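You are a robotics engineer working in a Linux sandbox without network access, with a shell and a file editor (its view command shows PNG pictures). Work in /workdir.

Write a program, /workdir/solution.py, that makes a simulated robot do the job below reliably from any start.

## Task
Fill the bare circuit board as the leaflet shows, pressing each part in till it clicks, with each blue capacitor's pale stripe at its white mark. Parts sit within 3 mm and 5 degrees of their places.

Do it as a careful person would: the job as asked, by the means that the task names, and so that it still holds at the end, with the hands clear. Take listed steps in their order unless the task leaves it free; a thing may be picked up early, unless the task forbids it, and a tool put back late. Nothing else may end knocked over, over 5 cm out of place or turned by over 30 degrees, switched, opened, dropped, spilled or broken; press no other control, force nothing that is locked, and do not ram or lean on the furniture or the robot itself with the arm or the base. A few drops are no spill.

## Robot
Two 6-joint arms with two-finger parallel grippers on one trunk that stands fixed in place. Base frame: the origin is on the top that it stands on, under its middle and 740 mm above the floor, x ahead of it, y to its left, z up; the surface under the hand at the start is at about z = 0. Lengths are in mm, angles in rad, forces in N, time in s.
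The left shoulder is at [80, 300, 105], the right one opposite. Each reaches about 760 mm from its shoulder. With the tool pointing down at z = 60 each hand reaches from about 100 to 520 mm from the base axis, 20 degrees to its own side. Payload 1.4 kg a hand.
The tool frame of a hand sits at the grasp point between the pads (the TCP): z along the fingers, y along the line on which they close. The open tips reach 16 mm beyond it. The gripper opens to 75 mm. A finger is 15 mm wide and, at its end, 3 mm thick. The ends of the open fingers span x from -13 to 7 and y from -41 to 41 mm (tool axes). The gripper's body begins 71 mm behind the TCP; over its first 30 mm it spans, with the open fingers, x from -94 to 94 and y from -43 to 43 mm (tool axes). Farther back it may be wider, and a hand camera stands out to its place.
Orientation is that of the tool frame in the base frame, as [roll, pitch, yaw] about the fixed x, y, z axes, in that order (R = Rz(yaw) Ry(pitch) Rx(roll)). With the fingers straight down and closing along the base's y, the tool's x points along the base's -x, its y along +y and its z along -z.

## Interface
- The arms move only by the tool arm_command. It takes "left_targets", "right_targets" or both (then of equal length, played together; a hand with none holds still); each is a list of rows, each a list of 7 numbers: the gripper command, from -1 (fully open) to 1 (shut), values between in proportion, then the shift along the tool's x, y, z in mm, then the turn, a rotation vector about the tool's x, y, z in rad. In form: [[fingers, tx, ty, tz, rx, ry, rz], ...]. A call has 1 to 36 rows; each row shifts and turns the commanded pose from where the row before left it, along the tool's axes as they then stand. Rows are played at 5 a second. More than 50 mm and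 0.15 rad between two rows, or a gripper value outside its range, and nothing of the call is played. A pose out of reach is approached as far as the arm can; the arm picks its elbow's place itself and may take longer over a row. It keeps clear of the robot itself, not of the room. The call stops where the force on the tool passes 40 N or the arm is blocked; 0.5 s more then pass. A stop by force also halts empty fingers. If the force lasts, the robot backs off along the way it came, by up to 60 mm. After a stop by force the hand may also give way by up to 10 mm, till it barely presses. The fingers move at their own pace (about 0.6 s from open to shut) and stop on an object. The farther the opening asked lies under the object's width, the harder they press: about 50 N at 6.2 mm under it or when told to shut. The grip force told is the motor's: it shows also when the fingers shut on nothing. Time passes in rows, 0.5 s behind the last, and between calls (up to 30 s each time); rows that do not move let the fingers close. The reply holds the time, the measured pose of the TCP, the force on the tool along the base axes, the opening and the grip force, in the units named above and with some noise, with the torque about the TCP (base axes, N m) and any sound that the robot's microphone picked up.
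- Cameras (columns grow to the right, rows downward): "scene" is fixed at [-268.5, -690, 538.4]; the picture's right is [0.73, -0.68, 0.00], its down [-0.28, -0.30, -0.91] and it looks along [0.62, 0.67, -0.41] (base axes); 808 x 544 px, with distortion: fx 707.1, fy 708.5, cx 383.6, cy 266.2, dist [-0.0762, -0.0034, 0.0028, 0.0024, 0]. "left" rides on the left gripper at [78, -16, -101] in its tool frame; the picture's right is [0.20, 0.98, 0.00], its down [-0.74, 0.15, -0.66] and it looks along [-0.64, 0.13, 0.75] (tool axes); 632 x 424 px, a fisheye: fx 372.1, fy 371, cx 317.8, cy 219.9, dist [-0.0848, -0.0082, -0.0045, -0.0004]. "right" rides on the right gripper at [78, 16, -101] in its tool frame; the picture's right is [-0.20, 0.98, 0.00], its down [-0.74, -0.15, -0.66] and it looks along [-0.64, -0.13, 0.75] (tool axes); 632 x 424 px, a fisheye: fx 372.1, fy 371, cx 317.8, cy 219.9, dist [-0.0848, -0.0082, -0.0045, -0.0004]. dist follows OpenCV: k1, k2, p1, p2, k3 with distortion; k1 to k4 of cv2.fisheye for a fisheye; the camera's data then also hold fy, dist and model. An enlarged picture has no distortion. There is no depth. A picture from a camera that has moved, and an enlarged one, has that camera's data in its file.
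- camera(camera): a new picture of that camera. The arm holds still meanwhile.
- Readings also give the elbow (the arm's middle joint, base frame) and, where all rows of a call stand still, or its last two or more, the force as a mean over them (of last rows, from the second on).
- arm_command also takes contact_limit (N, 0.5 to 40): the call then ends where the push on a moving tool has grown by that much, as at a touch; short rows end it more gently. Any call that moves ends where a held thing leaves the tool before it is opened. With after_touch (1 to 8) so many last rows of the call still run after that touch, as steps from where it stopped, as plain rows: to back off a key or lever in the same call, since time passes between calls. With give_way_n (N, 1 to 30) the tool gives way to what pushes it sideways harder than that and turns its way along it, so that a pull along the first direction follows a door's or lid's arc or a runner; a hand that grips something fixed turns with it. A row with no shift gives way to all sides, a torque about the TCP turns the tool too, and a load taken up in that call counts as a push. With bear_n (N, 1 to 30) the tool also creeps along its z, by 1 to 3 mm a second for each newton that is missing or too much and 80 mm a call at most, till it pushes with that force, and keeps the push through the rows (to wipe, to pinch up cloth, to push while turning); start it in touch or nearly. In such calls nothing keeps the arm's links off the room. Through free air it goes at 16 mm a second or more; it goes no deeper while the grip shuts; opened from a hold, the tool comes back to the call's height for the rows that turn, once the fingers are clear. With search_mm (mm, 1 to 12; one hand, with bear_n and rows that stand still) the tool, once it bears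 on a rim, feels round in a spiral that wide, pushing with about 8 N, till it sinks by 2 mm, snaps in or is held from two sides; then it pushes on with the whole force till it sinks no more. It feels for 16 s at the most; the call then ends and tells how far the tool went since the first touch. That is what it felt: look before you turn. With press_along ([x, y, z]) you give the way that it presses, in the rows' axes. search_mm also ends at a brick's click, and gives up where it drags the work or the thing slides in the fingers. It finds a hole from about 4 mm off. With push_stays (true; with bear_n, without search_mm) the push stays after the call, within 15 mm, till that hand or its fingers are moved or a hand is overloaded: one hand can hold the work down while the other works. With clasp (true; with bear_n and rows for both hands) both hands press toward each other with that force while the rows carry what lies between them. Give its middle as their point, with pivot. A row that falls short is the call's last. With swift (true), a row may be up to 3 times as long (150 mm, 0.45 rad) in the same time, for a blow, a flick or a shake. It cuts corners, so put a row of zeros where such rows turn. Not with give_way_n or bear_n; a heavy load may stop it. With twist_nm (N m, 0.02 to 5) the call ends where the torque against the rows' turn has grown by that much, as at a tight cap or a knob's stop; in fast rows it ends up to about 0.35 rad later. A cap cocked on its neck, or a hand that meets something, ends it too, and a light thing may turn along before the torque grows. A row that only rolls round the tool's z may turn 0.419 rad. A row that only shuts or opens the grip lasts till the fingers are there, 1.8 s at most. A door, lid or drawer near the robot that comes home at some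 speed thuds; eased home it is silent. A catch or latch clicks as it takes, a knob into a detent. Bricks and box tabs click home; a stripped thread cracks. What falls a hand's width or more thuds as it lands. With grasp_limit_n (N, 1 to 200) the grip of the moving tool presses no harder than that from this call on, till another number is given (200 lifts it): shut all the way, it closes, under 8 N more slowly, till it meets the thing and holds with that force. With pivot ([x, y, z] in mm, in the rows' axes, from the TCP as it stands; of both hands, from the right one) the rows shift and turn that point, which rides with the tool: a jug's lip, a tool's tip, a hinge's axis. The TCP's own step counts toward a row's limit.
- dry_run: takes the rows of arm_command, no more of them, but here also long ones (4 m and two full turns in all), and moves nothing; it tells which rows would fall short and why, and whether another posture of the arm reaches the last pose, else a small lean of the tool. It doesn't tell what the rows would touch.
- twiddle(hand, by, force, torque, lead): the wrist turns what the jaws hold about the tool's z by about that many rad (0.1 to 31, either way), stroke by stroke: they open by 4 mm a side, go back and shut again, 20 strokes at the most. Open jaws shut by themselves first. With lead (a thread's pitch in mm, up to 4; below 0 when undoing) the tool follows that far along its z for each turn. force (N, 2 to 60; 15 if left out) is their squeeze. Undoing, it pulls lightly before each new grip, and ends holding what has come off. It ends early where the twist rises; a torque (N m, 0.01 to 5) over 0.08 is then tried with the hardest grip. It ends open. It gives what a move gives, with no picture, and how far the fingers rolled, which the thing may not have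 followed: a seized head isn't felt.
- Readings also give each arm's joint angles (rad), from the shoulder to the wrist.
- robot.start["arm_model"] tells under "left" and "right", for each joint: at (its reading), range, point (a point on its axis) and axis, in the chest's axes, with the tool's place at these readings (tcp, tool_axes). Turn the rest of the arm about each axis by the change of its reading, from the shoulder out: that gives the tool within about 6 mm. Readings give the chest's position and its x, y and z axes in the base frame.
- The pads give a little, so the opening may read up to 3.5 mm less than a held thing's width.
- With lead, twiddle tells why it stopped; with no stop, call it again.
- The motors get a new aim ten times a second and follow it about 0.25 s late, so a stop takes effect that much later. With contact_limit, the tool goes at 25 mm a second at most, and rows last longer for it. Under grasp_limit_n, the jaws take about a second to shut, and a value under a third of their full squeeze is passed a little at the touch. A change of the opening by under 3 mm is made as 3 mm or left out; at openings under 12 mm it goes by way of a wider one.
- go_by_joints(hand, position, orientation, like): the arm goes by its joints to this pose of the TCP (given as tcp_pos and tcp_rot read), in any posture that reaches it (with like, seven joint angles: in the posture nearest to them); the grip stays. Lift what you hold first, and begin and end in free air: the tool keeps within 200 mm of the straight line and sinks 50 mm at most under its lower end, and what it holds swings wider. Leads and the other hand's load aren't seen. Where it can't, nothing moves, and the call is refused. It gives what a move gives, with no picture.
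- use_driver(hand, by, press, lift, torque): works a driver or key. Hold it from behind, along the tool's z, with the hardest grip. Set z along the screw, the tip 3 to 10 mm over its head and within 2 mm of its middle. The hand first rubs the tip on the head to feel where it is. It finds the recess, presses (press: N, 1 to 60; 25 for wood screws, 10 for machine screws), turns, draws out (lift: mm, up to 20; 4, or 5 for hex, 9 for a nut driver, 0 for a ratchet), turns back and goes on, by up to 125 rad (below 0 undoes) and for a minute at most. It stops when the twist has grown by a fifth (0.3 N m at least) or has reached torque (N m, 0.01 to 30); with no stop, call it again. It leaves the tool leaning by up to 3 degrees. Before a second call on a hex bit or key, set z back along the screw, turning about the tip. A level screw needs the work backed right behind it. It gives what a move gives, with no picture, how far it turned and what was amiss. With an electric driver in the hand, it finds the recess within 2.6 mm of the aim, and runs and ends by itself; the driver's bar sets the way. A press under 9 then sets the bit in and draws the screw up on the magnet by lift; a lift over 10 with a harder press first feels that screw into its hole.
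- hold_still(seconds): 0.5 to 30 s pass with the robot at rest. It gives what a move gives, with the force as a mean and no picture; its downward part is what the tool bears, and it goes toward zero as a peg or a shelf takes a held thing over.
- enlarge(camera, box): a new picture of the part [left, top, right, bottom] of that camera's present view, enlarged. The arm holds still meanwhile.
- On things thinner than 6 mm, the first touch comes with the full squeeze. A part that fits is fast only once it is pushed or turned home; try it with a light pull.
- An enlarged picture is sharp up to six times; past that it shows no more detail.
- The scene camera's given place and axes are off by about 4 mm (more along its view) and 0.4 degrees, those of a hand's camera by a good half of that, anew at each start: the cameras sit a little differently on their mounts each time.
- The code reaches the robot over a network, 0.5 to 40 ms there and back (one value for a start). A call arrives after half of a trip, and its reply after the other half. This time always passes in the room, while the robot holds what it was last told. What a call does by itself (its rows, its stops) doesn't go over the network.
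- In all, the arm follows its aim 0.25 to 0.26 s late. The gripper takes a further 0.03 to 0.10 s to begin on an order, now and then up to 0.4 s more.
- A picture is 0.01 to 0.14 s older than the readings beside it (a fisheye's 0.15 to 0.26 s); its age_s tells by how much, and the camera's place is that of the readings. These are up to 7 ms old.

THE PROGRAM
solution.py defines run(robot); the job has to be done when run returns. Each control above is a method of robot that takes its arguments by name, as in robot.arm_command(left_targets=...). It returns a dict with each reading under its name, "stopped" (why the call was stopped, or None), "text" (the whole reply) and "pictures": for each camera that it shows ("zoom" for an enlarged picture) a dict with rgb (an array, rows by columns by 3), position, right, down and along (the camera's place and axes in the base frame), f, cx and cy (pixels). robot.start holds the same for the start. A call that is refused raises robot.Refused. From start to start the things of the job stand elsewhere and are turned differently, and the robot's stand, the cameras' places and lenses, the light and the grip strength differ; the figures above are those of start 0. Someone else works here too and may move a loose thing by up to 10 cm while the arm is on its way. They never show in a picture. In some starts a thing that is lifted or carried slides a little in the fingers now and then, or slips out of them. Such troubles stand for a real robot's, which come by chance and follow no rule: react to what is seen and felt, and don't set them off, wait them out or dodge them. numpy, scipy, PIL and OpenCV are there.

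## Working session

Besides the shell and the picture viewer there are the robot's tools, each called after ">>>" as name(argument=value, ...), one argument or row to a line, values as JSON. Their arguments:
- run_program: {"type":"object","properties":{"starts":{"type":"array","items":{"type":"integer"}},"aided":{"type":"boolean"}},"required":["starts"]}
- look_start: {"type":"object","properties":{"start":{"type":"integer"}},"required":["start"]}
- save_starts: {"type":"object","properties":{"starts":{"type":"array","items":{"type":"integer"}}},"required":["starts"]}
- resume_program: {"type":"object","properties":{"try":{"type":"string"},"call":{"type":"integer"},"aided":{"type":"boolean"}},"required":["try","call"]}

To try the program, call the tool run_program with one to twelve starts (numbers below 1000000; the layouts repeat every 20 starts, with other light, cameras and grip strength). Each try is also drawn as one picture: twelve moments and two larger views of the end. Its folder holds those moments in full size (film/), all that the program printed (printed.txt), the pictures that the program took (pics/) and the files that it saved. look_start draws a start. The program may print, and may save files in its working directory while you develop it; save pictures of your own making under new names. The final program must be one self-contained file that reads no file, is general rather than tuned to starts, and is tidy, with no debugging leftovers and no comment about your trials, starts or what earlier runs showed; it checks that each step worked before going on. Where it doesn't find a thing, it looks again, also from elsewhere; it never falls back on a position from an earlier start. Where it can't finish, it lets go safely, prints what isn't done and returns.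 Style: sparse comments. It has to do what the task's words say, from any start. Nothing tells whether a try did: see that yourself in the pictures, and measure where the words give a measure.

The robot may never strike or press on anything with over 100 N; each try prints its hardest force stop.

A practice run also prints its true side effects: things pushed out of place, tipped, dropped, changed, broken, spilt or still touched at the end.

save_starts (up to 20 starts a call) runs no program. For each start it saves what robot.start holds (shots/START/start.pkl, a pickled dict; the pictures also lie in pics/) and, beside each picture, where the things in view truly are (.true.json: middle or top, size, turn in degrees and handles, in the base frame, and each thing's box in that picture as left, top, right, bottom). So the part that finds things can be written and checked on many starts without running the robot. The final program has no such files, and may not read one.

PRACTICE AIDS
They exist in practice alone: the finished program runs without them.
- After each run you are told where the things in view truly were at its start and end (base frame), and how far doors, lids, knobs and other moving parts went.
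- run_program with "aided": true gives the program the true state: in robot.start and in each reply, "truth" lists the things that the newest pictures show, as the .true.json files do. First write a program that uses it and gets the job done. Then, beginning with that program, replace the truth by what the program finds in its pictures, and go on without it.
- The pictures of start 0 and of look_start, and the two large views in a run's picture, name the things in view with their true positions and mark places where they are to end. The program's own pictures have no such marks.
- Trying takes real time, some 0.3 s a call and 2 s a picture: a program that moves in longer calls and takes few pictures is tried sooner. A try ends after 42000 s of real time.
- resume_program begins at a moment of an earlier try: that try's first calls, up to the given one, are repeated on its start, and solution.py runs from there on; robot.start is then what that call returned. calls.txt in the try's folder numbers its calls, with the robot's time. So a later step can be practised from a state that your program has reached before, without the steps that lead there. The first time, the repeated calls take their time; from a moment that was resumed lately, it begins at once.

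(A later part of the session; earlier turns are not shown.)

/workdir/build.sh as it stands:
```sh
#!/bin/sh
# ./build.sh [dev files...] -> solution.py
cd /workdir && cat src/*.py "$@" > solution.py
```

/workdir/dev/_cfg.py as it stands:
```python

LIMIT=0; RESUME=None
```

```bash
cd /workdir && cat src/g_cell.py src/h_plan.py src/f_grips.py dev/run.py
```

```text
# ---------------------------------------------------------------- finding the parts

SEARCH_AREA = grid(np.arange(-290., 251, 20), np.arange(-420., 421, 20), [12.])
GOOD_FIT = .5


class Part:
    def __init__(self, kind, T):
        self.kind, self.T = kind, T
        self.grip = self.hold = self.place = None

    @property
    def middle(self):
        return apply(self.T, self.kind.middle)


class Cell:
    """What is known of the work place, and the looking that it comes from."""

    def __init__(self, robot):
        self.robot = robot
        self.arms = [Arm(robot, name) for name in SIDE]
        self.arms[0].other, self.arms[1].other = self.arms[::-1]
        self.loose, self.seated = [], []
        self.surveyed = False

    def things(self, without=None):
        return FURNITURE + [(part.kind.body, part.T) for part in self.loose + self.seated if part is not without]

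    def fixed(self, arm):
        return [(ROOM, arm.stand @ inv(arm.foot))]

    def obstacles(self, arm, without=None):
        unseen = [] if self.surveyed else [(Body([box(1400, 1400, (0, 75), 'other')]), np.eye(4))]
        return self.things(without) + self.fixed(arm) + unseen + arm.other.bodies() + arm.other.carried()

    def park(self, arm):
        if not arm.parked:
            arm.travel(arm.home, self.obstacles(arm))
        if arm.adrift:
            arm.reset_command()

    def visit(self, arm, choices, margin=25.):
        """Go to the first of these joint positions that has room and a free way; returns its index."""
        scene = self.obstacles(arm)
        for at in range(0, min(len(choices), 400), 20):
            for index in at + np.flatnonzero(arm.gap(choices[at:at + 20], scene, margin) >= margin)[:2]:
                if path := arm.route(choices[index], scene):
                    arm.travel(choices[index], scene, path)
                    return index
        return None

    def anchor(self, view, reaches):
        scene = self.things() + [item for arm in self.arms for item in arm.carried()]
        return anchor(view, scene, reaches, landmarks=[(part.kind.bulk, part.T) for part in self.seated])

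    def sight(self, arm, point=None, radius=None, unsure=False):
        """Take a picture, anchor it on the furniture, and add it to the arm's calibration."""
        view = arm.look(point, radius)
        if unsure:
            view.sureness = np.diag(np.repeat([3, .012], 3) ** -2.)
        agreed = self.anchor(view, (7, 7, 5, 5) * unsure + (4, 3, 2, 1.2, .8, .6))
        if agreed and agreed[1] > 150:
            arm.learn(view, agreed[0])
        return view

    def calibrate(self, arm):
        """Look at the board from different postures till the arm's errors are known."""
        centre, views = BOARD_TOP * UP, []
        for attempt in range(24):
            found = len(arm.sightings)
            if found:
                qs, cameras = arm.outlooks(centre, (190, 310), (42, 85))
                slopes = arm.camera_slopes(qs[:250])[1] * np.repeat([1, 250], 3)[:, None]
                order = np.argsort(-np.einsum('nij,jk,nik->n', slopes, arm.doubt, slopes) * (1 if found > 1 else -1))
            else:
                qs, cameras = arm.outlooks(centre + RANDOM.normal(0, 15 * attempt, 3) * (1, 1, 0), (290, 340), (55, 85))
                order = np.argsort(arm.tool_at(qs)[:, X, 3] - arm.tool_at(qs)[:, Z, 3])
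            if self.visit(arm, qs[order], 28 if found > 2 else 40) is None:
                continue
            views.append(arm.look())
            information = locate_board(views[-1], 40 if found > 1 else 200)
            if information is not None:
                arm.learn(views[-1], information)
            if len(arm.sightings) == 8:
                break
        else:
            raise Setback(f'the {arm.name} hand did not find the board')
        guesses, arm.sightings = [arm.tool_at(view.q) @ arm.lens() for view in views], []
        for view, guess in zip(views, guesses):
            view.T = guess
            information = locate_board(view, 10)
            if information is not None:
                arm.learn(view, information)
        if not arm.other.sightings:
            arm.other.base = arm.stand @ inv(arm.foot) @ arm.other.foot
        return views

    def covered(self, arm, cameras, points):
        """Which of the points each camera pose shows well, clear of the hand's own fingers."""
        local = apply(inv(cameras), points)
        pixels = arm.wide.project_local(local)
        steep = (cameras[:, None, Z, 3] - points[:, Z]) > .6 * norm(local)
        fingertip = arm.wide.project_local(apply(inv(arm.lens()), TIP * UP))
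        clear = pixels[..., 1] < fingertip[1] - 25 + .55 * np.maximum(np.abs(pixels[..., 0] - fingertip[0]) - 15 - 1.4 * arm.width, 0)
        return arm.wide.holds(pixels, 15) & clear & steep & (norm(local) < 380)

    def scan(self, arm, points, times=2):
        """Wide pictures that between them show the points so many times."""
        qs, cameras = arm.outlooks(points, (200, 320), (50, 88), 3000)
        keep = arm.gap(qs, self.obstacles(arm), 25) >= 25
        qs, shown = qs[keep], self.covered(arm, cameras[keep], points)
        wanted, views = times * shown.any(0).astype(float), []
        while len(qs) and (shown @ wanted).max() > min(12, .1 * len(points)):
            order = np.argsort(-(shown @ wanted))
            index = self.visit(arm, qs[order])
            if index is None:
                break
            views.append(self.sight(arm))
            wanted = np.maximum(wanted - shown[order[index]], 0)
            keep = norm(arm.tool_at(qs)[:, :3, 3] - arm.tool[:3, 3]) > 40
            qs, shown = qs[keep], shown[keep]
        return views

    def close_up(self, arm, point, radius, before, without=None):
        """An enlarged picture of a place, from a direction unlike those of the views before."""
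        qs, cameras = arm.outlooks(point, (175, 290), (38, 75), 6000)
        if not len(qs):
            return None
        offsets = cameras[:, :3, 3] - point
        alike = np.max([unit(offsets) @ unit(view.eye - point) for view in before] + [0 * qs[:, 0]], 0)
        order = np.argsort(3 * alike + .25 * np.abs(qs - arm.q).max(1) + norm(offsets) / 400)[:1500]
        order = order[arm.gap(qs[order], self.obstacles(arm), 20) >= 20]
        blockers = [(TENT, np.eye(4)), (BOARD, np.eye(4))] + self.things(without)[len(FURNITURE):]
        order = [i for i in order[:90] if in_sight(blockers, cameras[i, :3, 3], point[None], 12)[0]
                 and in_sight(arm.bodies(qs[i])[:2], cameras[i, :3, 3], point[None])[0]]
        if self.visit(arm, qs[order], 20) is None:
            return None
        return self.sight(arm, point, radius)

    def inspect(self, point, kinds, radius, without=None):
        """Look at a place from several sides; returns the best fit of these kinds and the views."""
        scene, views, fit = self.things(without), [], None
        arms = sorted(self.arms, key=lambda arm: abs(norm(arm.stand[:2, 3] - point[:2]) - 340) + 80 * arm.parked)
        for count in (3, 4, 5):
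            while arms and len(views) < count:
                self.park(arms[0].other)
                view = self.close_up(arms[0], point, radius, views, without)
                if view is None:
                    arms.pop(0)
                else:
                    views.append(view)
            if len(views) < (count if fit else 1):
                break
            clues = [Clues(view, scene, point) for view in views]
            fit, *others = sorted((recognise(kind, clues, scene, point) for kind in kinds), key=lambda fit: -fit.merit)
            fit.lead = min([fit.lead] + [fit.merit - other.merit for other in others])
            if fit.quality < GOOD_FIT - .2 or fit.quality > GOOD_FIT + .1 and fit.lead > 30:
                break
            point, arms = apply(fit.T, fit.kind.middle), arms[::-1]
        return fit, views

    def missing(self):
        found = [part.kind for part in self.loose + self.seated + [arm.load for arm in self.arms if arm.load]]
        return [kind for kind in KINDS for _ in range(sum(k is kind for k, _, _ in LEAFLET) - found.count(kind))]

    def within_reach(self, points):
        x, y, _ = apply(self.arms[0].foot @ inv(self.arms[0].stand), points).T
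        return (x > 108) & (np.abs(y) < 560)

    def search(self, views, area):
        """Inspect what these views show and the scene doesn't explain, the clearest first, till no part is missing."""
        tried = []
        for least in (.4, .22):
            if not self.missing():
                break
            found = [item for item in strangers(views, self.things(), area) if item[0] > least and self.within_reach(item[1])][:40]
            if least > .3:
                found.sort(key=lambda item: (item[1][Y] > -40, SIGNS.index(item[2]), -item[0]))
            for _, point, (_, kinds, radius) in found:
                known = self.things()[len(FURNITURE):]
                if (set(kinds) & set(self.missing()) and clearance(known, point[None]) > 3
                        and not any(set(kinds) <= set(same) and norm(point - place) < 20 for place, same in tried)
                        and len(tried) < 6):
                    fit, _ = self.inspect(point, kinds, 2.2 * radius + 26)
                    if fit and fit.quality > GOOD_FIT + .2 * (fit.lead < 15):
                        self.loose.append(Part(fit.kind, resting(fit.kind, fit.T, self.things())))
                    else:
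                        tried.append((point, kinds))

    def survey(self):
        views = []
        for arm in self.arms:
            own = self.calibrate(arm)
            own += self.scan(arm, SEARCH_AREA[(SEARCH_AREA[:, Y] * arm.side > -30) & self.within_reach(SEARCH_AREA)])
            arm.gain[:] = white_balance(own, FURNITURE)
            self.park(arm)
            views += own
        self.search(views, SEARCH_AREA)
        self.surveyed = True


# ---------------------------------------------------------------- planning

STIFFNESS = np.array([80, 80, 80, 10, 10, 10]) * 1e3
STAND_OFF = 32.
FUSE_AXIS = 42.


def seat(kind, x, y):
    return shift(x, y, FUSE_AXIS - kind.middle[Z] if kind is FUSE else BOARD_TOP)


def pressing(q, point):
    """What to add to the command for each newton that a point of the tool is to push down with."""
    T = forward(q)
    return -(apply(forward(q[..., None, :] + 1e-5 * np.eye(6)), point)[..., Z] - apply(T, point)[..., None, Z]) / 1e-5 / STIFFNESS


class Leg:
    """Taking a part from where it is to a goal, in one hand or by way of both."""

    def __init__(self, cost, giver, first, goal, taker=None, second=None, meeting=None):
        self.cost, self.giver, self.first, self.goal = cost, giver, first, goal
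        self.taker, self.second, self.meeting, self.place = taker, second, meeting, None


def cheapest(legs):
    return min(filter(None, legs), key=lambda leg: leg.cost, default=None)


class Planner(Cell):
    def finger_room(self, tools, openings, scene):
        """Room that the fingers have from the ground, and from other things."""
        points = np.concatenate([apply(tools @ shift(z=-back), finger_pairs(openings, count))
                                 for back, count in ((0, None), (12, 30))], 1)
        return clearance(GROUND, points, 0, 4), clearance(scene[len(GROUND):], points, 0, 4)

    def holds(self, arm, part, T, grips, seating=False, ease=0.):
        """Those of the grips that the arm can have on the part at this pose, the best first."""
        tools = T @ grips.G
        lean = np.arccos(np.clip(-tools[:, Z, Z], -1, 1))
        keep = (lean < .56 + .1 * ease) & (grips.askew < 2.2 + 2 * ease) & (np.abs(tools[:, Z, Y]) < .1) if seating else lean < 1.1
        grips, tools, lean = grips[keep], tools[keep], lean[keep]
        q = arm.joints_for(tools)
        spare = np.minimum(slack(q), slack(arm.joints_for(shift(z=16) @ tools if seating else tools @ shift(z=-STAND_OFF))))
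        if seating:
            spare = np.minimum(spare, slack(q + 30 * pressing(q, TIP * UP)) + .03)
        keep = np.flatnonzero(spare > .06 - .035 * ease)
        keep = keep[np.argsort(grips.cost[keep] + lean[keep])[:2500]]
        if not len(keep):
            return grips[keep]
        grips, tools, lean, q, spare = grips[keep], tools[keep], lean[keep], q[keep], spare[keep]
        scene = self.things(part)
        ground, room = self.finger_room(tools, grips.width + 5 - 2 * ease, scene)
        body = np.minimum(clearance(scene, apply(tools, arm.palm_balls[:, :3]), arm.palm_balls[:, 3], 15),
                          arm.body_gap(q, scene + self.fixed(arm)))
        good = (ground > .9 - ease) & (room > 1 - ease) & (body > 6 - 3 * ease)
        extra = (.5 * np.maximum(3.5 - room, 0) + .3 * np.maximum(2 - ground, 0) + (15 - body) / 15
                 + (lean / (.3 if seating else .8)) ** 2 + 3 * np.maximum(.2 - spare, 0))
        return grips.dearer(np.where(good, extra, np.inf))

    @functools.cache
    def postures(self, arm):
        """Joint positions with the tool in the open space between the arms."""
        places = apply(arm.stand @ inv(arm.foot), RANDOM.uniform((190, -150, 95), (400, 150, 270), (60000, 3)))
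        q = arm.joints_for(pose(Rotation.random(len(places), RANDOM).as_matrix(), places))
        q = q[slack(q) > .1][:9000]
        q = q[arm.gap(q, FURNITURE + self.fixed(arm), 20) >= 20]
        return q, arm.tool_at(q)

    def meeting(self, part, giver, first, taker, second):
        """A cost and a pose of the part at which both arms can hold it and come and go."""
        q2, tools = self.postures(taker)
        poses = tools @ inv(second)
        q1 = giver.joints_for(poses @ first)
        keep = slack(q1) > .1
        q1, q2, poses = q1[keep], q2[keep], poses[keep]
        backs = [arm.joints_for(poses @ G @ shift(z=-STAND_OFF - 8)) for arm, G in ((giver, first), (taker, second))]
        spare = np.min([slack(q) for q in (q1, q2, *backs)], 0)
        cost = 4 * np.maximum(.35 - spare, 0) + poses[:, Z, 3] / 250 + .3 * (np.abs(poses[:, :2, 3]) < (100, 130)).all(1)
        order = [i for i in np.argsort(cost) if spare[i] > .1][:24]
        if not order:
            return None
        scene = self.things(part) + self.fixed(giver)
        room = np.min([arm.gap(q[order], scene, 20, False) for arm, q in zip((giver, taker) * 2, (q1, q2, *backs))], 0)
        for i in np.array(order)[room >= 20][:8]:
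            if all(arm.body_gap(q[None], arm.other.bodies(other), 20)[0] >= 20
                   for arm, q, other in ((giver, q1[i], q2[i]), (taker, q2[i], q1[i]))):
                return cost[i], poses[i]
        return None

    def handover(self, part, giver, starts, taker, ends, bound, ease):
        """The best leg that passes the part from one arm to the other, if it costs less than the bound."""
        pairs = [(a.cost[0] + b.cost[0] + 1.5 * max(angle, 0), a, b, goal) for a in starts.by_way(30) for goal, grips in ends
                 for b in grips.by_way(14) if (angle := a.G[0, :3, Z] @ b.G[0, :3, Z]) < .55]
< truncated lines 299-330 >
...      kind, scene = part.kind, self.things(part)
        spots = apply(self.arms[0].stand @ inv(self.arms[0].foot), RANDOM.uniform((190, -200, 0), (380, 200, 0), (600, 3)))
        reach = kind.body.radius + 4
        edge = np.min([spots[:, X] + 190, 300 - np.abs(spots[:, Y])], 0)
        spots[:, Z] = np.where(edge > 0, PALLET_TOP, 0)
        room = np.minimum(clearance(scene[len(GROUND):], spots[:, None] + 6 * UP, reach, 25), 3 * (np.abs(edge) - reach + 4))
        spots = spots[np.argsort(-room + norm(spots[:, :2] - (-100, self.arms[0].stand[Y, 3] - 300)) / 15)[:min(40, (room > 0).sum())]]
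        tilt = np.pi / 2 + .125 * (kind is CHOKE)
        lying = ([turn(Y, a) for a in np.arange(24) * np.pi / 12] if kind is FUSE else
                 [turn(Y, tilt) @ turn(Z, a) for a in np.arange(24) * np.pi / 12] if kind is CAPACITOR else
                 [turn(Y, -tilt)] if kind is RECTIFIER else [turn(Y, tilt), turn(Y, -tilt)] + [np.eye(4)] * (kind is RELAY))
        if not steady:
            lying = [FLIP @ turn(Y, lean) @ pose(part.grip[:3, :3]) for lean in (-.4, -.2, 0, .2, .4)]
        poses = []
        for spot in spots[RANDOM.integers(len(spots), size=count)] if len(spots) else []:
            T = turn(Z, RANDOM.uniform(0, 2 * np.pi)) @ lying[RANDOM.integers(len(lying))] @ pose(position=-kind.middle)
            poses.append(pose(position=spot - apply(T, kind.body.corners)[:, Z].min() * UP) @ T)
        return poses

    def starts(self, part, ease=0.):
        holder = [arm for arm in self.arms if arm.load is part]
        options = ({holder[0]: part.hold} if holder else
                   {arm: self.holds(arm, part, part.T, grips_of(part.kind, ease > 0), False, ease) for arm in self.arms})
        return {arm: grips for arm, grips in options.items() if len(grips)}

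    def plan(self, parts, places, ease=0.):
        """The first leg of the best way for one of the parts into one of the places, and that part."""
        kind = parts[0].kind
        goals = [(seat(*place) @ S, place) for place in places for S in symmetries(kind)]
        poses = [goal for goal, _ in goals]

        @functools.cache
        def ends(arm):
            return [(goal, self.holds(arm, parts[0], goal, grips_of(kind), True, ease)) for goal in poses]

        starts, best, chosen = [self.starts(part, ease) for part in parts], None, None
        for part, holds in zip(parts, starts):
            leg = self.leg(part, holds, poses, ends, True, ease, best.cost if best else 14)
            if leg and leg is cheapest([best, leg]):
                best, chosen = leg, part
        if best:
            best.place = next(place for goal, place in goals if goal is best.goal)
        bound = best.cost - 3 if best else np.inf
        for attempt, (part, holds) in zip(range(24), itertools.cycle([pair for pair in zip(parts, starts) if pair[1]])):
            if bound < 5 + .25 * attempt:
                break
            rests = self.rests(part, 40 if attempt % 3 < 2 else 1)
            first = self.leg(part, holds, rests, lambda arm: [(T, self.holds(arm, part, T, grips_of(kind))) for T in rests if len(rests) < 2], False, ease)
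            if first:
                onward = {arm: self.holds(arm, part, first.goal, grips_of(kind)) for arm in self.arms}
                second = self.leg(part, onward, poses, ends, True, 0, min(bound - first.cost / 3, 14))
                if second and first.cost / 3 + second.cost < bound:
                    best, chosen, bound = first, part, first.cost / 3 + second.cost
        return best, chosen


# ---------------------------------------------------------------- grips

class Grips:
    """Holds on a part: the tool's pose in its frame, the width, a cost, the offset from the pins' axis, and the way it is turned."""

    def __init__(self, G, width, cost, askew, way):
        self.G, self.width, self.cost, self.askew, self.way = G, width, cost, askew, way

    def __getitem__(self, index):
        return Grips(*(values[index] for values in vars(self).values()))

    def __len__(self):
        return len(self.G)

    def dearer(self, extra):
        grips = Grips(self.G, self.width, self.cost + extra, self.askew, self.way)
        return grips[np.argsort(grips.cost)[:np.isfinite(grips.cost).sum()]]

    def by_way(self, most):
        return [self[self.way == way] for way in list(dict.fromkeys(self.way))[:most]]


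def faces(kind):
    """Where the pads can bear: closing axis, its span, the patch along the other axes, its worth, and the fingers' lowest z."""
    half, height = kind.size[:2] / 2, kind.size[Z]
    return {FUSE: [(X, (-5, 5), (-9, 9), (4, 6), 4, -99)],
            CAPACITOR: [(X, (-16, 16), (-1, 1), (1, 49), 4, -99)],
            RECTIFIER: [(X, (-2.3, 7.5), (-15, 15), (21, 32), 1, 22.5), (X, (-7.2, 7.5), (-15, 15), (0, 21), .5, -99),
                        (Y, (-15, 15), (-2.3, 7.5), (0, 32), 1, -99)],
            CHOKE: [(X, (-6.5, 6.5), (-10, 10), (14, 33), .7, 6), (Y, (-16.5, 16.5), (-5, 5), (17, 21), 3.5, -99)],
            }.get(kind, [(axis, (-half[axis], half[axis]), (-half[1 - axis], half[1 - axis]), (0, height), 1, -99) for axis in (X, Y)])


def end_faces(kind):
    """The same for taking a part by its ends, where its sides can't be got at."""
    return {FUSE: [(Y, (-19, 19), (-2, 2), (3, 7), 2, -99)],
            CHOKE: [(Z, (0, 35.5), (-4, 4), (-3, 3), .6, -99)],
            }.get(kind, [(Z, (-PIN, kind.size[Z]), (x - 1.5, x + 1.5), (y - 1.5, y + 1.5), 3.2, -99)
                         for x, y in kind.pins[:1 if kind is RECTIFIER else 3]])


def grips_on(kind, axis, span, across, up, worth, floor):
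    patch = grid([np.mean(span)], *(np.arange(low + .5, high) for low, high in (across, up)))
    patch = patch[:, [(0, 1, 2), (1, 0, 2), (1, 2, 0)][axis]]
    closing = pose(position=patch.mean(0)) @ [turn(Z, np.pi / 2), np.eye(4), turn(X, np.pi / 2)][axis] @ FLIP
    step = 1.5 if kind.size.max() < 26 else 3.
    offsets = grid(np.arange(-6, 7) * step, [0], np.arange(12.5 + 6 * step, -2, -step / (2 if kind is FUSE else 1)))
    for flip, lean in grid((0, np.pi), np.arange(24) * np.pi / 12):
        base = closing @ turn(Z, flip) @ turn(Y, lean)
        x, _, z = np.moveaxis(apply(inv(base), patch) + offsets[:, None], -1, 0)
        inside = (z < TIP - 1) & (z > -8) & (x < 5.5) & (x > finger_section(z)[0] + 1)
        area, G = inside.sum(1) * worth, base @ pose(position=-offsets)
        keep = (area > 26) & (apply(G, FINGER_POINTS)[..., Z].min(1) > floor)
        centre = inside[keep] @ patch / inside[keep].sum(1)[:, None]
        depth = -apply(inv(G[keep]), kind.bulk.corners)[..., Z].min(1)
        cost = (1.2 * np.log(np.maximum(140 / area[keep], 1)) + (norm(centre - kind.middle) / 22) ** 2
                + np.clip(depth - 8, 0, 30) / 25 + .01 * np.abs(offsets[keep, X]))
        yield G[keep], np.full(keep.sum(), np.ptp(span)), cost, np.abs(centre[:, int(axis == X)])


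@functools.cache
def grips_of(kind, endwise=False):
    axis = {FUSE: Y, CAPACITOR: Z}.get(kind)
    spins = [np.eye(4)] if axis is None else about(kind.middle, np.outer(np.arange(12) * np.pi / 12, np.eye(6)[3 + axis]))
    rows = [(spin @ G, *rest) for face in faces(kind) for G, *rest in grips_on(kind, *face) for spin in spins]
    rows += [row for face in end_faces(kind) * endwise for row in grips_on(kind, *face)]
    return Grips(*(np.concatenate(column) for column in zip(*rows)), np.repeat(np.arange(len(rows)), [len(row[0]) for row in rows]))


def hands_apart(giver, first, taker, second, opening):
    """Room between two hands on one part, while the second comes in open and closes and the first backs off."""
    gaps = []
    for G, width in zip(first.G, first.width):
        hand = giver.hand_bodies(G, width)
        fingers = [apply(second.G @ shift(z=-back), finger_pairs(second.width + wider))
                   for back, wider in ((0, 0), (0, opening), (12, opening))]
        gap = clearance(hand, np.concatenate(fingers, 1), 0, 4)
        gap = np.minimum(gap, clearance(giver.hand_bodies(G @ shift(z=-12), width + 8)[:2], fingers[0], 0, 4))
        gaps.append(np.minimum(gap, clearance(hand, apply(second.G, taker.palm_balls[:, :3]), taker.palm_balls[:, 3] + 6, 4)))
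    return np.array(gaps)

import sys,pickle,time,io,os,traceback,re
SEEN=set(); MOVES=[]
LOG=[]; CALLS=[0]; T00=[0]
def pack(v): return dict(new=1,jpg=cv2.imencode('.png',v.rgb)[1],T=v.T,focus=v.focus,middle=v.middle,bend=v.bend,sureness=v.sureness,name=v.name,gain=v.gain,riding=[T for b,T in v.riding],standing=[T for b,T in v.standing])
def shared():
    S={'ROOM':ROOM,'RAILS':RAILS}
    for k in KINDS: S['k'+k.name]=k
    for i,p in enumerate(LEAFLET): S[f'p{i}']=p
    return S
def dump_job(job):
    S={id(v):k for k,v in shared().items()}; S[id(job.robot)]='robot'
    class P(pickle.Pickler):
        def persistent_id(s,o): return S.get(id(o)) or (('cls',o.__name__) if isinstance(o,type) and globals().get(o.__name__) is o and o.__name__!='Rotation' else None)
    f=io.BytesIO(); P(f).dump(job); return f.getvalue()
def load_job(data,robot):
    S=dict(shared(),robot=robot)
    class U(pickle.Unpickler):
        def persistent_load(s,k): return globals()[k[1]] if isinstance(k,tuple) else S[k]
    return U(io.BytesIO(data)).load()
class Counted:
    def __init__(s,r): s.r=r; s.start=r.start; s.Refused=r.Refused; s.t=0
    def __getattr__(s,n):
        def f(**k):
            CALLS[0]+=1; o=getattr(s.r,n)(**k); s.t=o.get('time_s',s.t)
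            if n=='arm_command':
                h='left' if 'left_targets' in k else 'right'
                odd=[l for l in o['text'].split('\n') if not l.startswith(('time_s','left_','right_','chest'))and l.strip()]
                odd=[l for l in odd if re.sub(r'[-\d.]+','',l) not in SEEN or 'heard' in l or 'short' in l]; SEEN.update(re.sub(r'[-\d.]+','',l) for l in odd)
                if odd or o['stopped']: say('   !',h,o['stopped'],odd)
            return o
        return f
def say(*a): OUT.write(' '.join(str(x) for x in (CALLS[0],)+a)+'\n'); OUT.flush()
def wrap(cls,name,before=None,after=None):
    f=getattr(cls,name)
    def g(self,*a,**k):
        if before: before(self,*a,**k)
        o=f(self,*a,**k)
        if after: after(o,self,*a,**k)
        return o
    setattr(cls,name,g)
def instrument():
    def tracked(fit,job,part,T,views,spread,held=False):
        LOG.append(dict(tag='track',call=CALLS[0],kind=part.kind.name,T=T,spread=spread,views=[pack(v) for v in views],fit=fit and dict(vars(fit),kind=None),scene=[(p.kind.name,p.T) for p in job.loose+job.seated if p is not part]))
        c=apply(T,part.kind.middle)
        if fit: say('   fit',f'#{len(LOG)-1} e{fit.edges:.2f} c{fit.colour:.2f}',*[twist_at(c,e@inv(T))*np.repeat([1,57.3],3) for e in fit.each])
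        else: say('   fit',f'#{len(LOG)-1} NONE')
    wrap(Hands,'track',after=tracked)
    def inspected(o,job,point,kinds,radius,without=None):
        fit,views=o; LOG.append(dict(tag='inspect',call=CALLS[0],point=point,kinds=[k.name for k in kinds],fit=fit and dict(vars(fit),kind=fit.kind.name),views=[pack(v) for v in views],scene=[(p.kind.name,p.T) for p in job.loose+job.seated]))
        say(' inspect',f'#{len(LOG)-1}',point,fit and f'{fit.kind.name} q{fit.quality:.2f} lead{fit.lead:.0f} n{len(views)}')
    wrap(Cell,'inspect',after=inspected)
    Hands.report=lambda job,miss,T,goal: say('  peck' if sys._getframe(2).f_code.co_name!='press' else '  probe',' '.join(str(m) for m in miss),log6(T@inv(goal))[3:]*57.3)
    def planned(o,job,parts,places,ease=0):
        leg,p=o; say('plan',parts[0].kind.name,ease,leg and f"{leg.giver.name[0]}{leg.taker.name[0] if leg.taker else ''}{'' if leg.place else '>put'} {leg.cost:.1f}",f'{time.process_time()-T00[0]:.0f}s')
    wrap(Planner,'plan',lambda *a,**k:T00.__setitem__(0,time.process_time()),planned)
    for n in('pick','hand_over','put_down','insert','find','find_again','set_aside','recover'): wrap(Job,n,lambda job,*a,n=n:say(' '+n,f't={job.robot.t:.0f}'))
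    N=[0]
    def sighted(view,job,arm,point=None,radius=None,unsure=False):
        if unsure:
            LOG.append(dict(tag='sight',call=CALLS[0],views=[pack(view)],fit=None,q=view.q,scene=[(p.kind.name,p.T) for p in job.loose+job.seated]))
            c=view.eye+150*view.T[:3,2]; say('   sight',f'#{len(LOG)-1}',arm.name,twist_at(c,view.T@inv(OLD[0]))*np.repeat([1,57.3],3),twist_at(c,view.T@inv(arm.tool@arm.lens()))[:3])
    OLD=[0]; wrap(Arm,'look',None,lambda v,*a:OLD.__setitem__(0,v.T)); wrap(Cell,'sight',after=sighted)
    def moved(text,arm,qs,**k):
        MOVES.append((CALLS[0],arm.name,np.array(qs),arm.motors,arm.force,sys._getframe(2).f_code.co_name))
        if MOVES[-1][-1]=='press': say('   press',(arm.q-arm.aim)*1e3,arm.force,(arm.tool@arm.load.grip)[:3,3])
        elif np.abs(arm.q-arm.aim).max()>.035: say('   OFF',arm.name,(arm.q-arm.aim)*1e3)
    wrap(Arm,'play',after=moved)
    wrap(Arm,'settle',lambda arm,T,point=np.zeros(3),**k:N.__setitem__(0,(CALLS[0],norm(apply(arm.tool,point)-apply(T,point)))),lambda o,arm,*a,**k:say('   settle',f'{N[0][1]:.1f}->{o:.1f} in {CALLS[0]-N[0][0]}'))
    wrap(Arm,'set_opening',None,lambda o,arm,w,**k:say('   width',arm.name,f'{w:.1f} {arm.width:.1f}'))
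    wrap(Arm,'reset_command',None,lambda o,arm:say('   reset',arm.name,arm.adrift,(arm.q-arm.aim)*1e3))
    wrap(Job,'step',lambda job,places:CK.__setitem__(CALLS[0],dump_job(job)))
    rec=Job.recover
    def recover(job):
        if sys.exc_info()[0] and not issubclass(sys.exc_info()[0],Setback): say('SETBACK',traceback.format_exc())
        rec(job)
    Job.recover=recover
    NS=[0]
    def told(s,*a):
        say('SETBACK',*a); Exception.__init__(s,*a); NS[0]+=1
        if NS[0]>14: raise KeyboardInterrupt
    Setback.__init__=told
CK={}
import builtins
def print(*a):
    if str(a[0]).startswith('Not done'): say(*a)
def run(robot):
    global OUT
    np.set_printoptions(precision=1,suppress=True,linewidth=200); cv2.setNumThreads(1)
    OUT=open('trace.txt','w'); instrument(); robot=Counted(robot); job=None
    try:
        if RESUME:
            CALLS[0]=RESUME[1]; job=load_job(pickle.load(open(f'/workdir/runs/{RESUME[0]}/ck.pkl','rb'))[RESUME[1]],robot)
        else:
            job=Job(robot)
        if LIMIT:
            step=Job.step; n0=len(job.seated)
            def limited(self,places):
                if len(self.seated)>=n0+LIMIT: raise KeyboardInterrupt
                step(self,places)
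            Job.step=limited
        job.work(); job.finish()
    except KeyboardInterrupt: pass
    except Exception: say(traceback.format_exc()); builtins.print(traceback.format_exc()[-600:])
    finally:
        if job: CK[CALLS[0]]=dump_job(job)
        pickle.dump(CK,open('ck.pkl','wb')); pickle.dump(LOG,open('log.pkl','wb')); pickle.dump(MOVES,open('moves.pkl','wb'))
    builtins.print(len(job.seated),'seated',CALLS[0],'calls',round(time.process_time()),'s cpu')
```

```bash
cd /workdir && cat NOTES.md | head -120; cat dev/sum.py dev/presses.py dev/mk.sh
```

```text
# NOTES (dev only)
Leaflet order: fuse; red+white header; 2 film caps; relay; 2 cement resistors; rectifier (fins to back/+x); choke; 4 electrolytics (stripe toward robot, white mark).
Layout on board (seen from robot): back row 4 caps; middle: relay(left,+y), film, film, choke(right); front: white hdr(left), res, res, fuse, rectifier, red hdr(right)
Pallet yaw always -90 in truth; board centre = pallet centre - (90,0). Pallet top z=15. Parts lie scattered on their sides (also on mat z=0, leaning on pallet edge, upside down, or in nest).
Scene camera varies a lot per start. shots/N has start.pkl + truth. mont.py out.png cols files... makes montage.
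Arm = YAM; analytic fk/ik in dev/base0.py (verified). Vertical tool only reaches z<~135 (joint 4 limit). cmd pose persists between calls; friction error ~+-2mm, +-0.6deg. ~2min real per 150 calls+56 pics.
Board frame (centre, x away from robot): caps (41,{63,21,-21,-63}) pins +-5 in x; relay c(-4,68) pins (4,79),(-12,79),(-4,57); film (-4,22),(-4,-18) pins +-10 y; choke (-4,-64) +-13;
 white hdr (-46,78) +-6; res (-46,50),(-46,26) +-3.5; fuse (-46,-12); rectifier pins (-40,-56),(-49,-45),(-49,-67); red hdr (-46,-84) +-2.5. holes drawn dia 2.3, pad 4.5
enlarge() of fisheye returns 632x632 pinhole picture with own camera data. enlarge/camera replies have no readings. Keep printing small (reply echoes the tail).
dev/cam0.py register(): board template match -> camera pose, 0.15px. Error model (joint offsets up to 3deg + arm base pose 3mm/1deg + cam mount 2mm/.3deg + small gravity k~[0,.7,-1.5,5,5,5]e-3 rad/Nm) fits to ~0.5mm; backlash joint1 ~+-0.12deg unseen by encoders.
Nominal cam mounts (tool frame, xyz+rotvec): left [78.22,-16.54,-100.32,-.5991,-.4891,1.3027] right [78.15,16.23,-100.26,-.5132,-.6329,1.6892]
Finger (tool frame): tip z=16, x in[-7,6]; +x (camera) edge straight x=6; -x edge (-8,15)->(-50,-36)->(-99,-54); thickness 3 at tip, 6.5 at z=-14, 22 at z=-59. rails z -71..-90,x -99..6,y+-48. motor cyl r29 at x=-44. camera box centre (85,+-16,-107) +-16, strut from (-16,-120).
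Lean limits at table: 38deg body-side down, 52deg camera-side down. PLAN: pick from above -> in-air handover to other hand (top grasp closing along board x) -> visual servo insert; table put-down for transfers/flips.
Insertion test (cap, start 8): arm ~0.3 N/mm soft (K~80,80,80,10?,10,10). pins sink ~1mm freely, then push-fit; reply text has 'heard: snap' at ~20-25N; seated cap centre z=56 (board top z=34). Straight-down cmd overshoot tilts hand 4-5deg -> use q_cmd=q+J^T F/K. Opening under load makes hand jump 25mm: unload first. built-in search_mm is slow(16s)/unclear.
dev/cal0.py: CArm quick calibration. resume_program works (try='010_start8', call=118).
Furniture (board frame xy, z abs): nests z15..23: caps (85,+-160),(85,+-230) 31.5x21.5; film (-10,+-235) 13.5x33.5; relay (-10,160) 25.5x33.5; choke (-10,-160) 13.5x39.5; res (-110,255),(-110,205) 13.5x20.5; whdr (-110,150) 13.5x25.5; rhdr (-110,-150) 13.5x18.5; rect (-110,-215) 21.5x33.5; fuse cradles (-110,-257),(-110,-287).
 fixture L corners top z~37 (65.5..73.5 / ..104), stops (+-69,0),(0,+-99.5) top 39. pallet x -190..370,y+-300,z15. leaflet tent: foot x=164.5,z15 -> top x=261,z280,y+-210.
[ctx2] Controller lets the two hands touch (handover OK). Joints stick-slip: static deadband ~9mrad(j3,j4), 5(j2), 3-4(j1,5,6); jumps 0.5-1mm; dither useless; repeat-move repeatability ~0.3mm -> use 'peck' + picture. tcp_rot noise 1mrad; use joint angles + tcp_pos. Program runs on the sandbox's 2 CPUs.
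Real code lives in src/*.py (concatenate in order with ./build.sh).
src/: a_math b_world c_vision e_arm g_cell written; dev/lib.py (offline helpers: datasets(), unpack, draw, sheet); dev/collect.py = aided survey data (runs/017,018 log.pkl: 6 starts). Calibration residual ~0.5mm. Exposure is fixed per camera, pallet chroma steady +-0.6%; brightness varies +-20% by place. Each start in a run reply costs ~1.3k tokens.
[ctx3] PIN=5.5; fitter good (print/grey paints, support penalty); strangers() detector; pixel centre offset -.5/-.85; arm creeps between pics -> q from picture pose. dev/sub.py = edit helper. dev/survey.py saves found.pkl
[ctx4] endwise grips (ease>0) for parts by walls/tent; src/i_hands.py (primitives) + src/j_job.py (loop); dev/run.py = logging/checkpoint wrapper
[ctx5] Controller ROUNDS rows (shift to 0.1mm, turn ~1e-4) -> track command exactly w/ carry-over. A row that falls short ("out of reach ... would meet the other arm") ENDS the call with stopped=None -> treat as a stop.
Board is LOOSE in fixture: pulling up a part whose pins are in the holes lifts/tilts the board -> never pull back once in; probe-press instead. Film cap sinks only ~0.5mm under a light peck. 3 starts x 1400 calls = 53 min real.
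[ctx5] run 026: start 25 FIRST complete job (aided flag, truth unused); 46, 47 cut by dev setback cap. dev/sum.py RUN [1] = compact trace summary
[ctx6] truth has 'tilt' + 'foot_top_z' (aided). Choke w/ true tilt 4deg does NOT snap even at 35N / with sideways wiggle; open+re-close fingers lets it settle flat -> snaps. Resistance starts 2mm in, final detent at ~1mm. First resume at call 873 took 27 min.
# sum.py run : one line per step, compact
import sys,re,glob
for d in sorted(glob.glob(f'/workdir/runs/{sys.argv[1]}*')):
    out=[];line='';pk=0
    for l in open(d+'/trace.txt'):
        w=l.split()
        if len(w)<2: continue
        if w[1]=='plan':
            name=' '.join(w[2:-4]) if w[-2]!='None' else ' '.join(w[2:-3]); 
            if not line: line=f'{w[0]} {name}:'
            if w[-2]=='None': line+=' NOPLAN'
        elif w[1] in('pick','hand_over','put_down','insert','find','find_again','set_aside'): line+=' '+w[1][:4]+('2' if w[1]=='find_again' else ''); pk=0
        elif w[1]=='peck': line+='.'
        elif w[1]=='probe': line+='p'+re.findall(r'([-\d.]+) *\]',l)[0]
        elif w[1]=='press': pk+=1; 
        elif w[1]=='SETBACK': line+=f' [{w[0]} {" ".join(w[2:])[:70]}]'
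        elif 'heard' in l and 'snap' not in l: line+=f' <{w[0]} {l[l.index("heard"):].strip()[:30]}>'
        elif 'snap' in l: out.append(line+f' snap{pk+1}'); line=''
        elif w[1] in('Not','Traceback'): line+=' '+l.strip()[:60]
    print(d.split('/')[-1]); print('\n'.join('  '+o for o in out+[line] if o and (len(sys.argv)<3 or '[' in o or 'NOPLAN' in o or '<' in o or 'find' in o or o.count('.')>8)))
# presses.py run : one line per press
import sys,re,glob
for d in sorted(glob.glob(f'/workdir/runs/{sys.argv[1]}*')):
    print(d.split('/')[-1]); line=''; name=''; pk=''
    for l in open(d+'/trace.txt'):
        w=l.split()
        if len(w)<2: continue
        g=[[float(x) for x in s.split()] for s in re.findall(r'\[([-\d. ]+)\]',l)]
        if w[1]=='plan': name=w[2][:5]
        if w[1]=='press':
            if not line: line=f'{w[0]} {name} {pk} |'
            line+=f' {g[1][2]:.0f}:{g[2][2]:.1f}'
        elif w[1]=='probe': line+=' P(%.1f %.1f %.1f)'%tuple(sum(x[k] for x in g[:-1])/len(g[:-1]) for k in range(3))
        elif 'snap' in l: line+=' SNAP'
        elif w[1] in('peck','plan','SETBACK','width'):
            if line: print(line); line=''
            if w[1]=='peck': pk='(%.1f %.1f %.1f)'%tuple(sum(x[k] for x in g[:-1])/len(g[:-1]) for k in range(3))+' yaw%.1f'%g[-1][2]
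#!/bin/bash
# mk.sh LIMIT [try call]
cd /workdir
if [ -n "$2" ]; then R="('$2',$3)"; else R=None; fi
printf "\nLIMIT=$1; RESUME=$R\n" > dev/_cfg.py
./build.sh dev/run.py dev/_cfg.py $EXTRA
```

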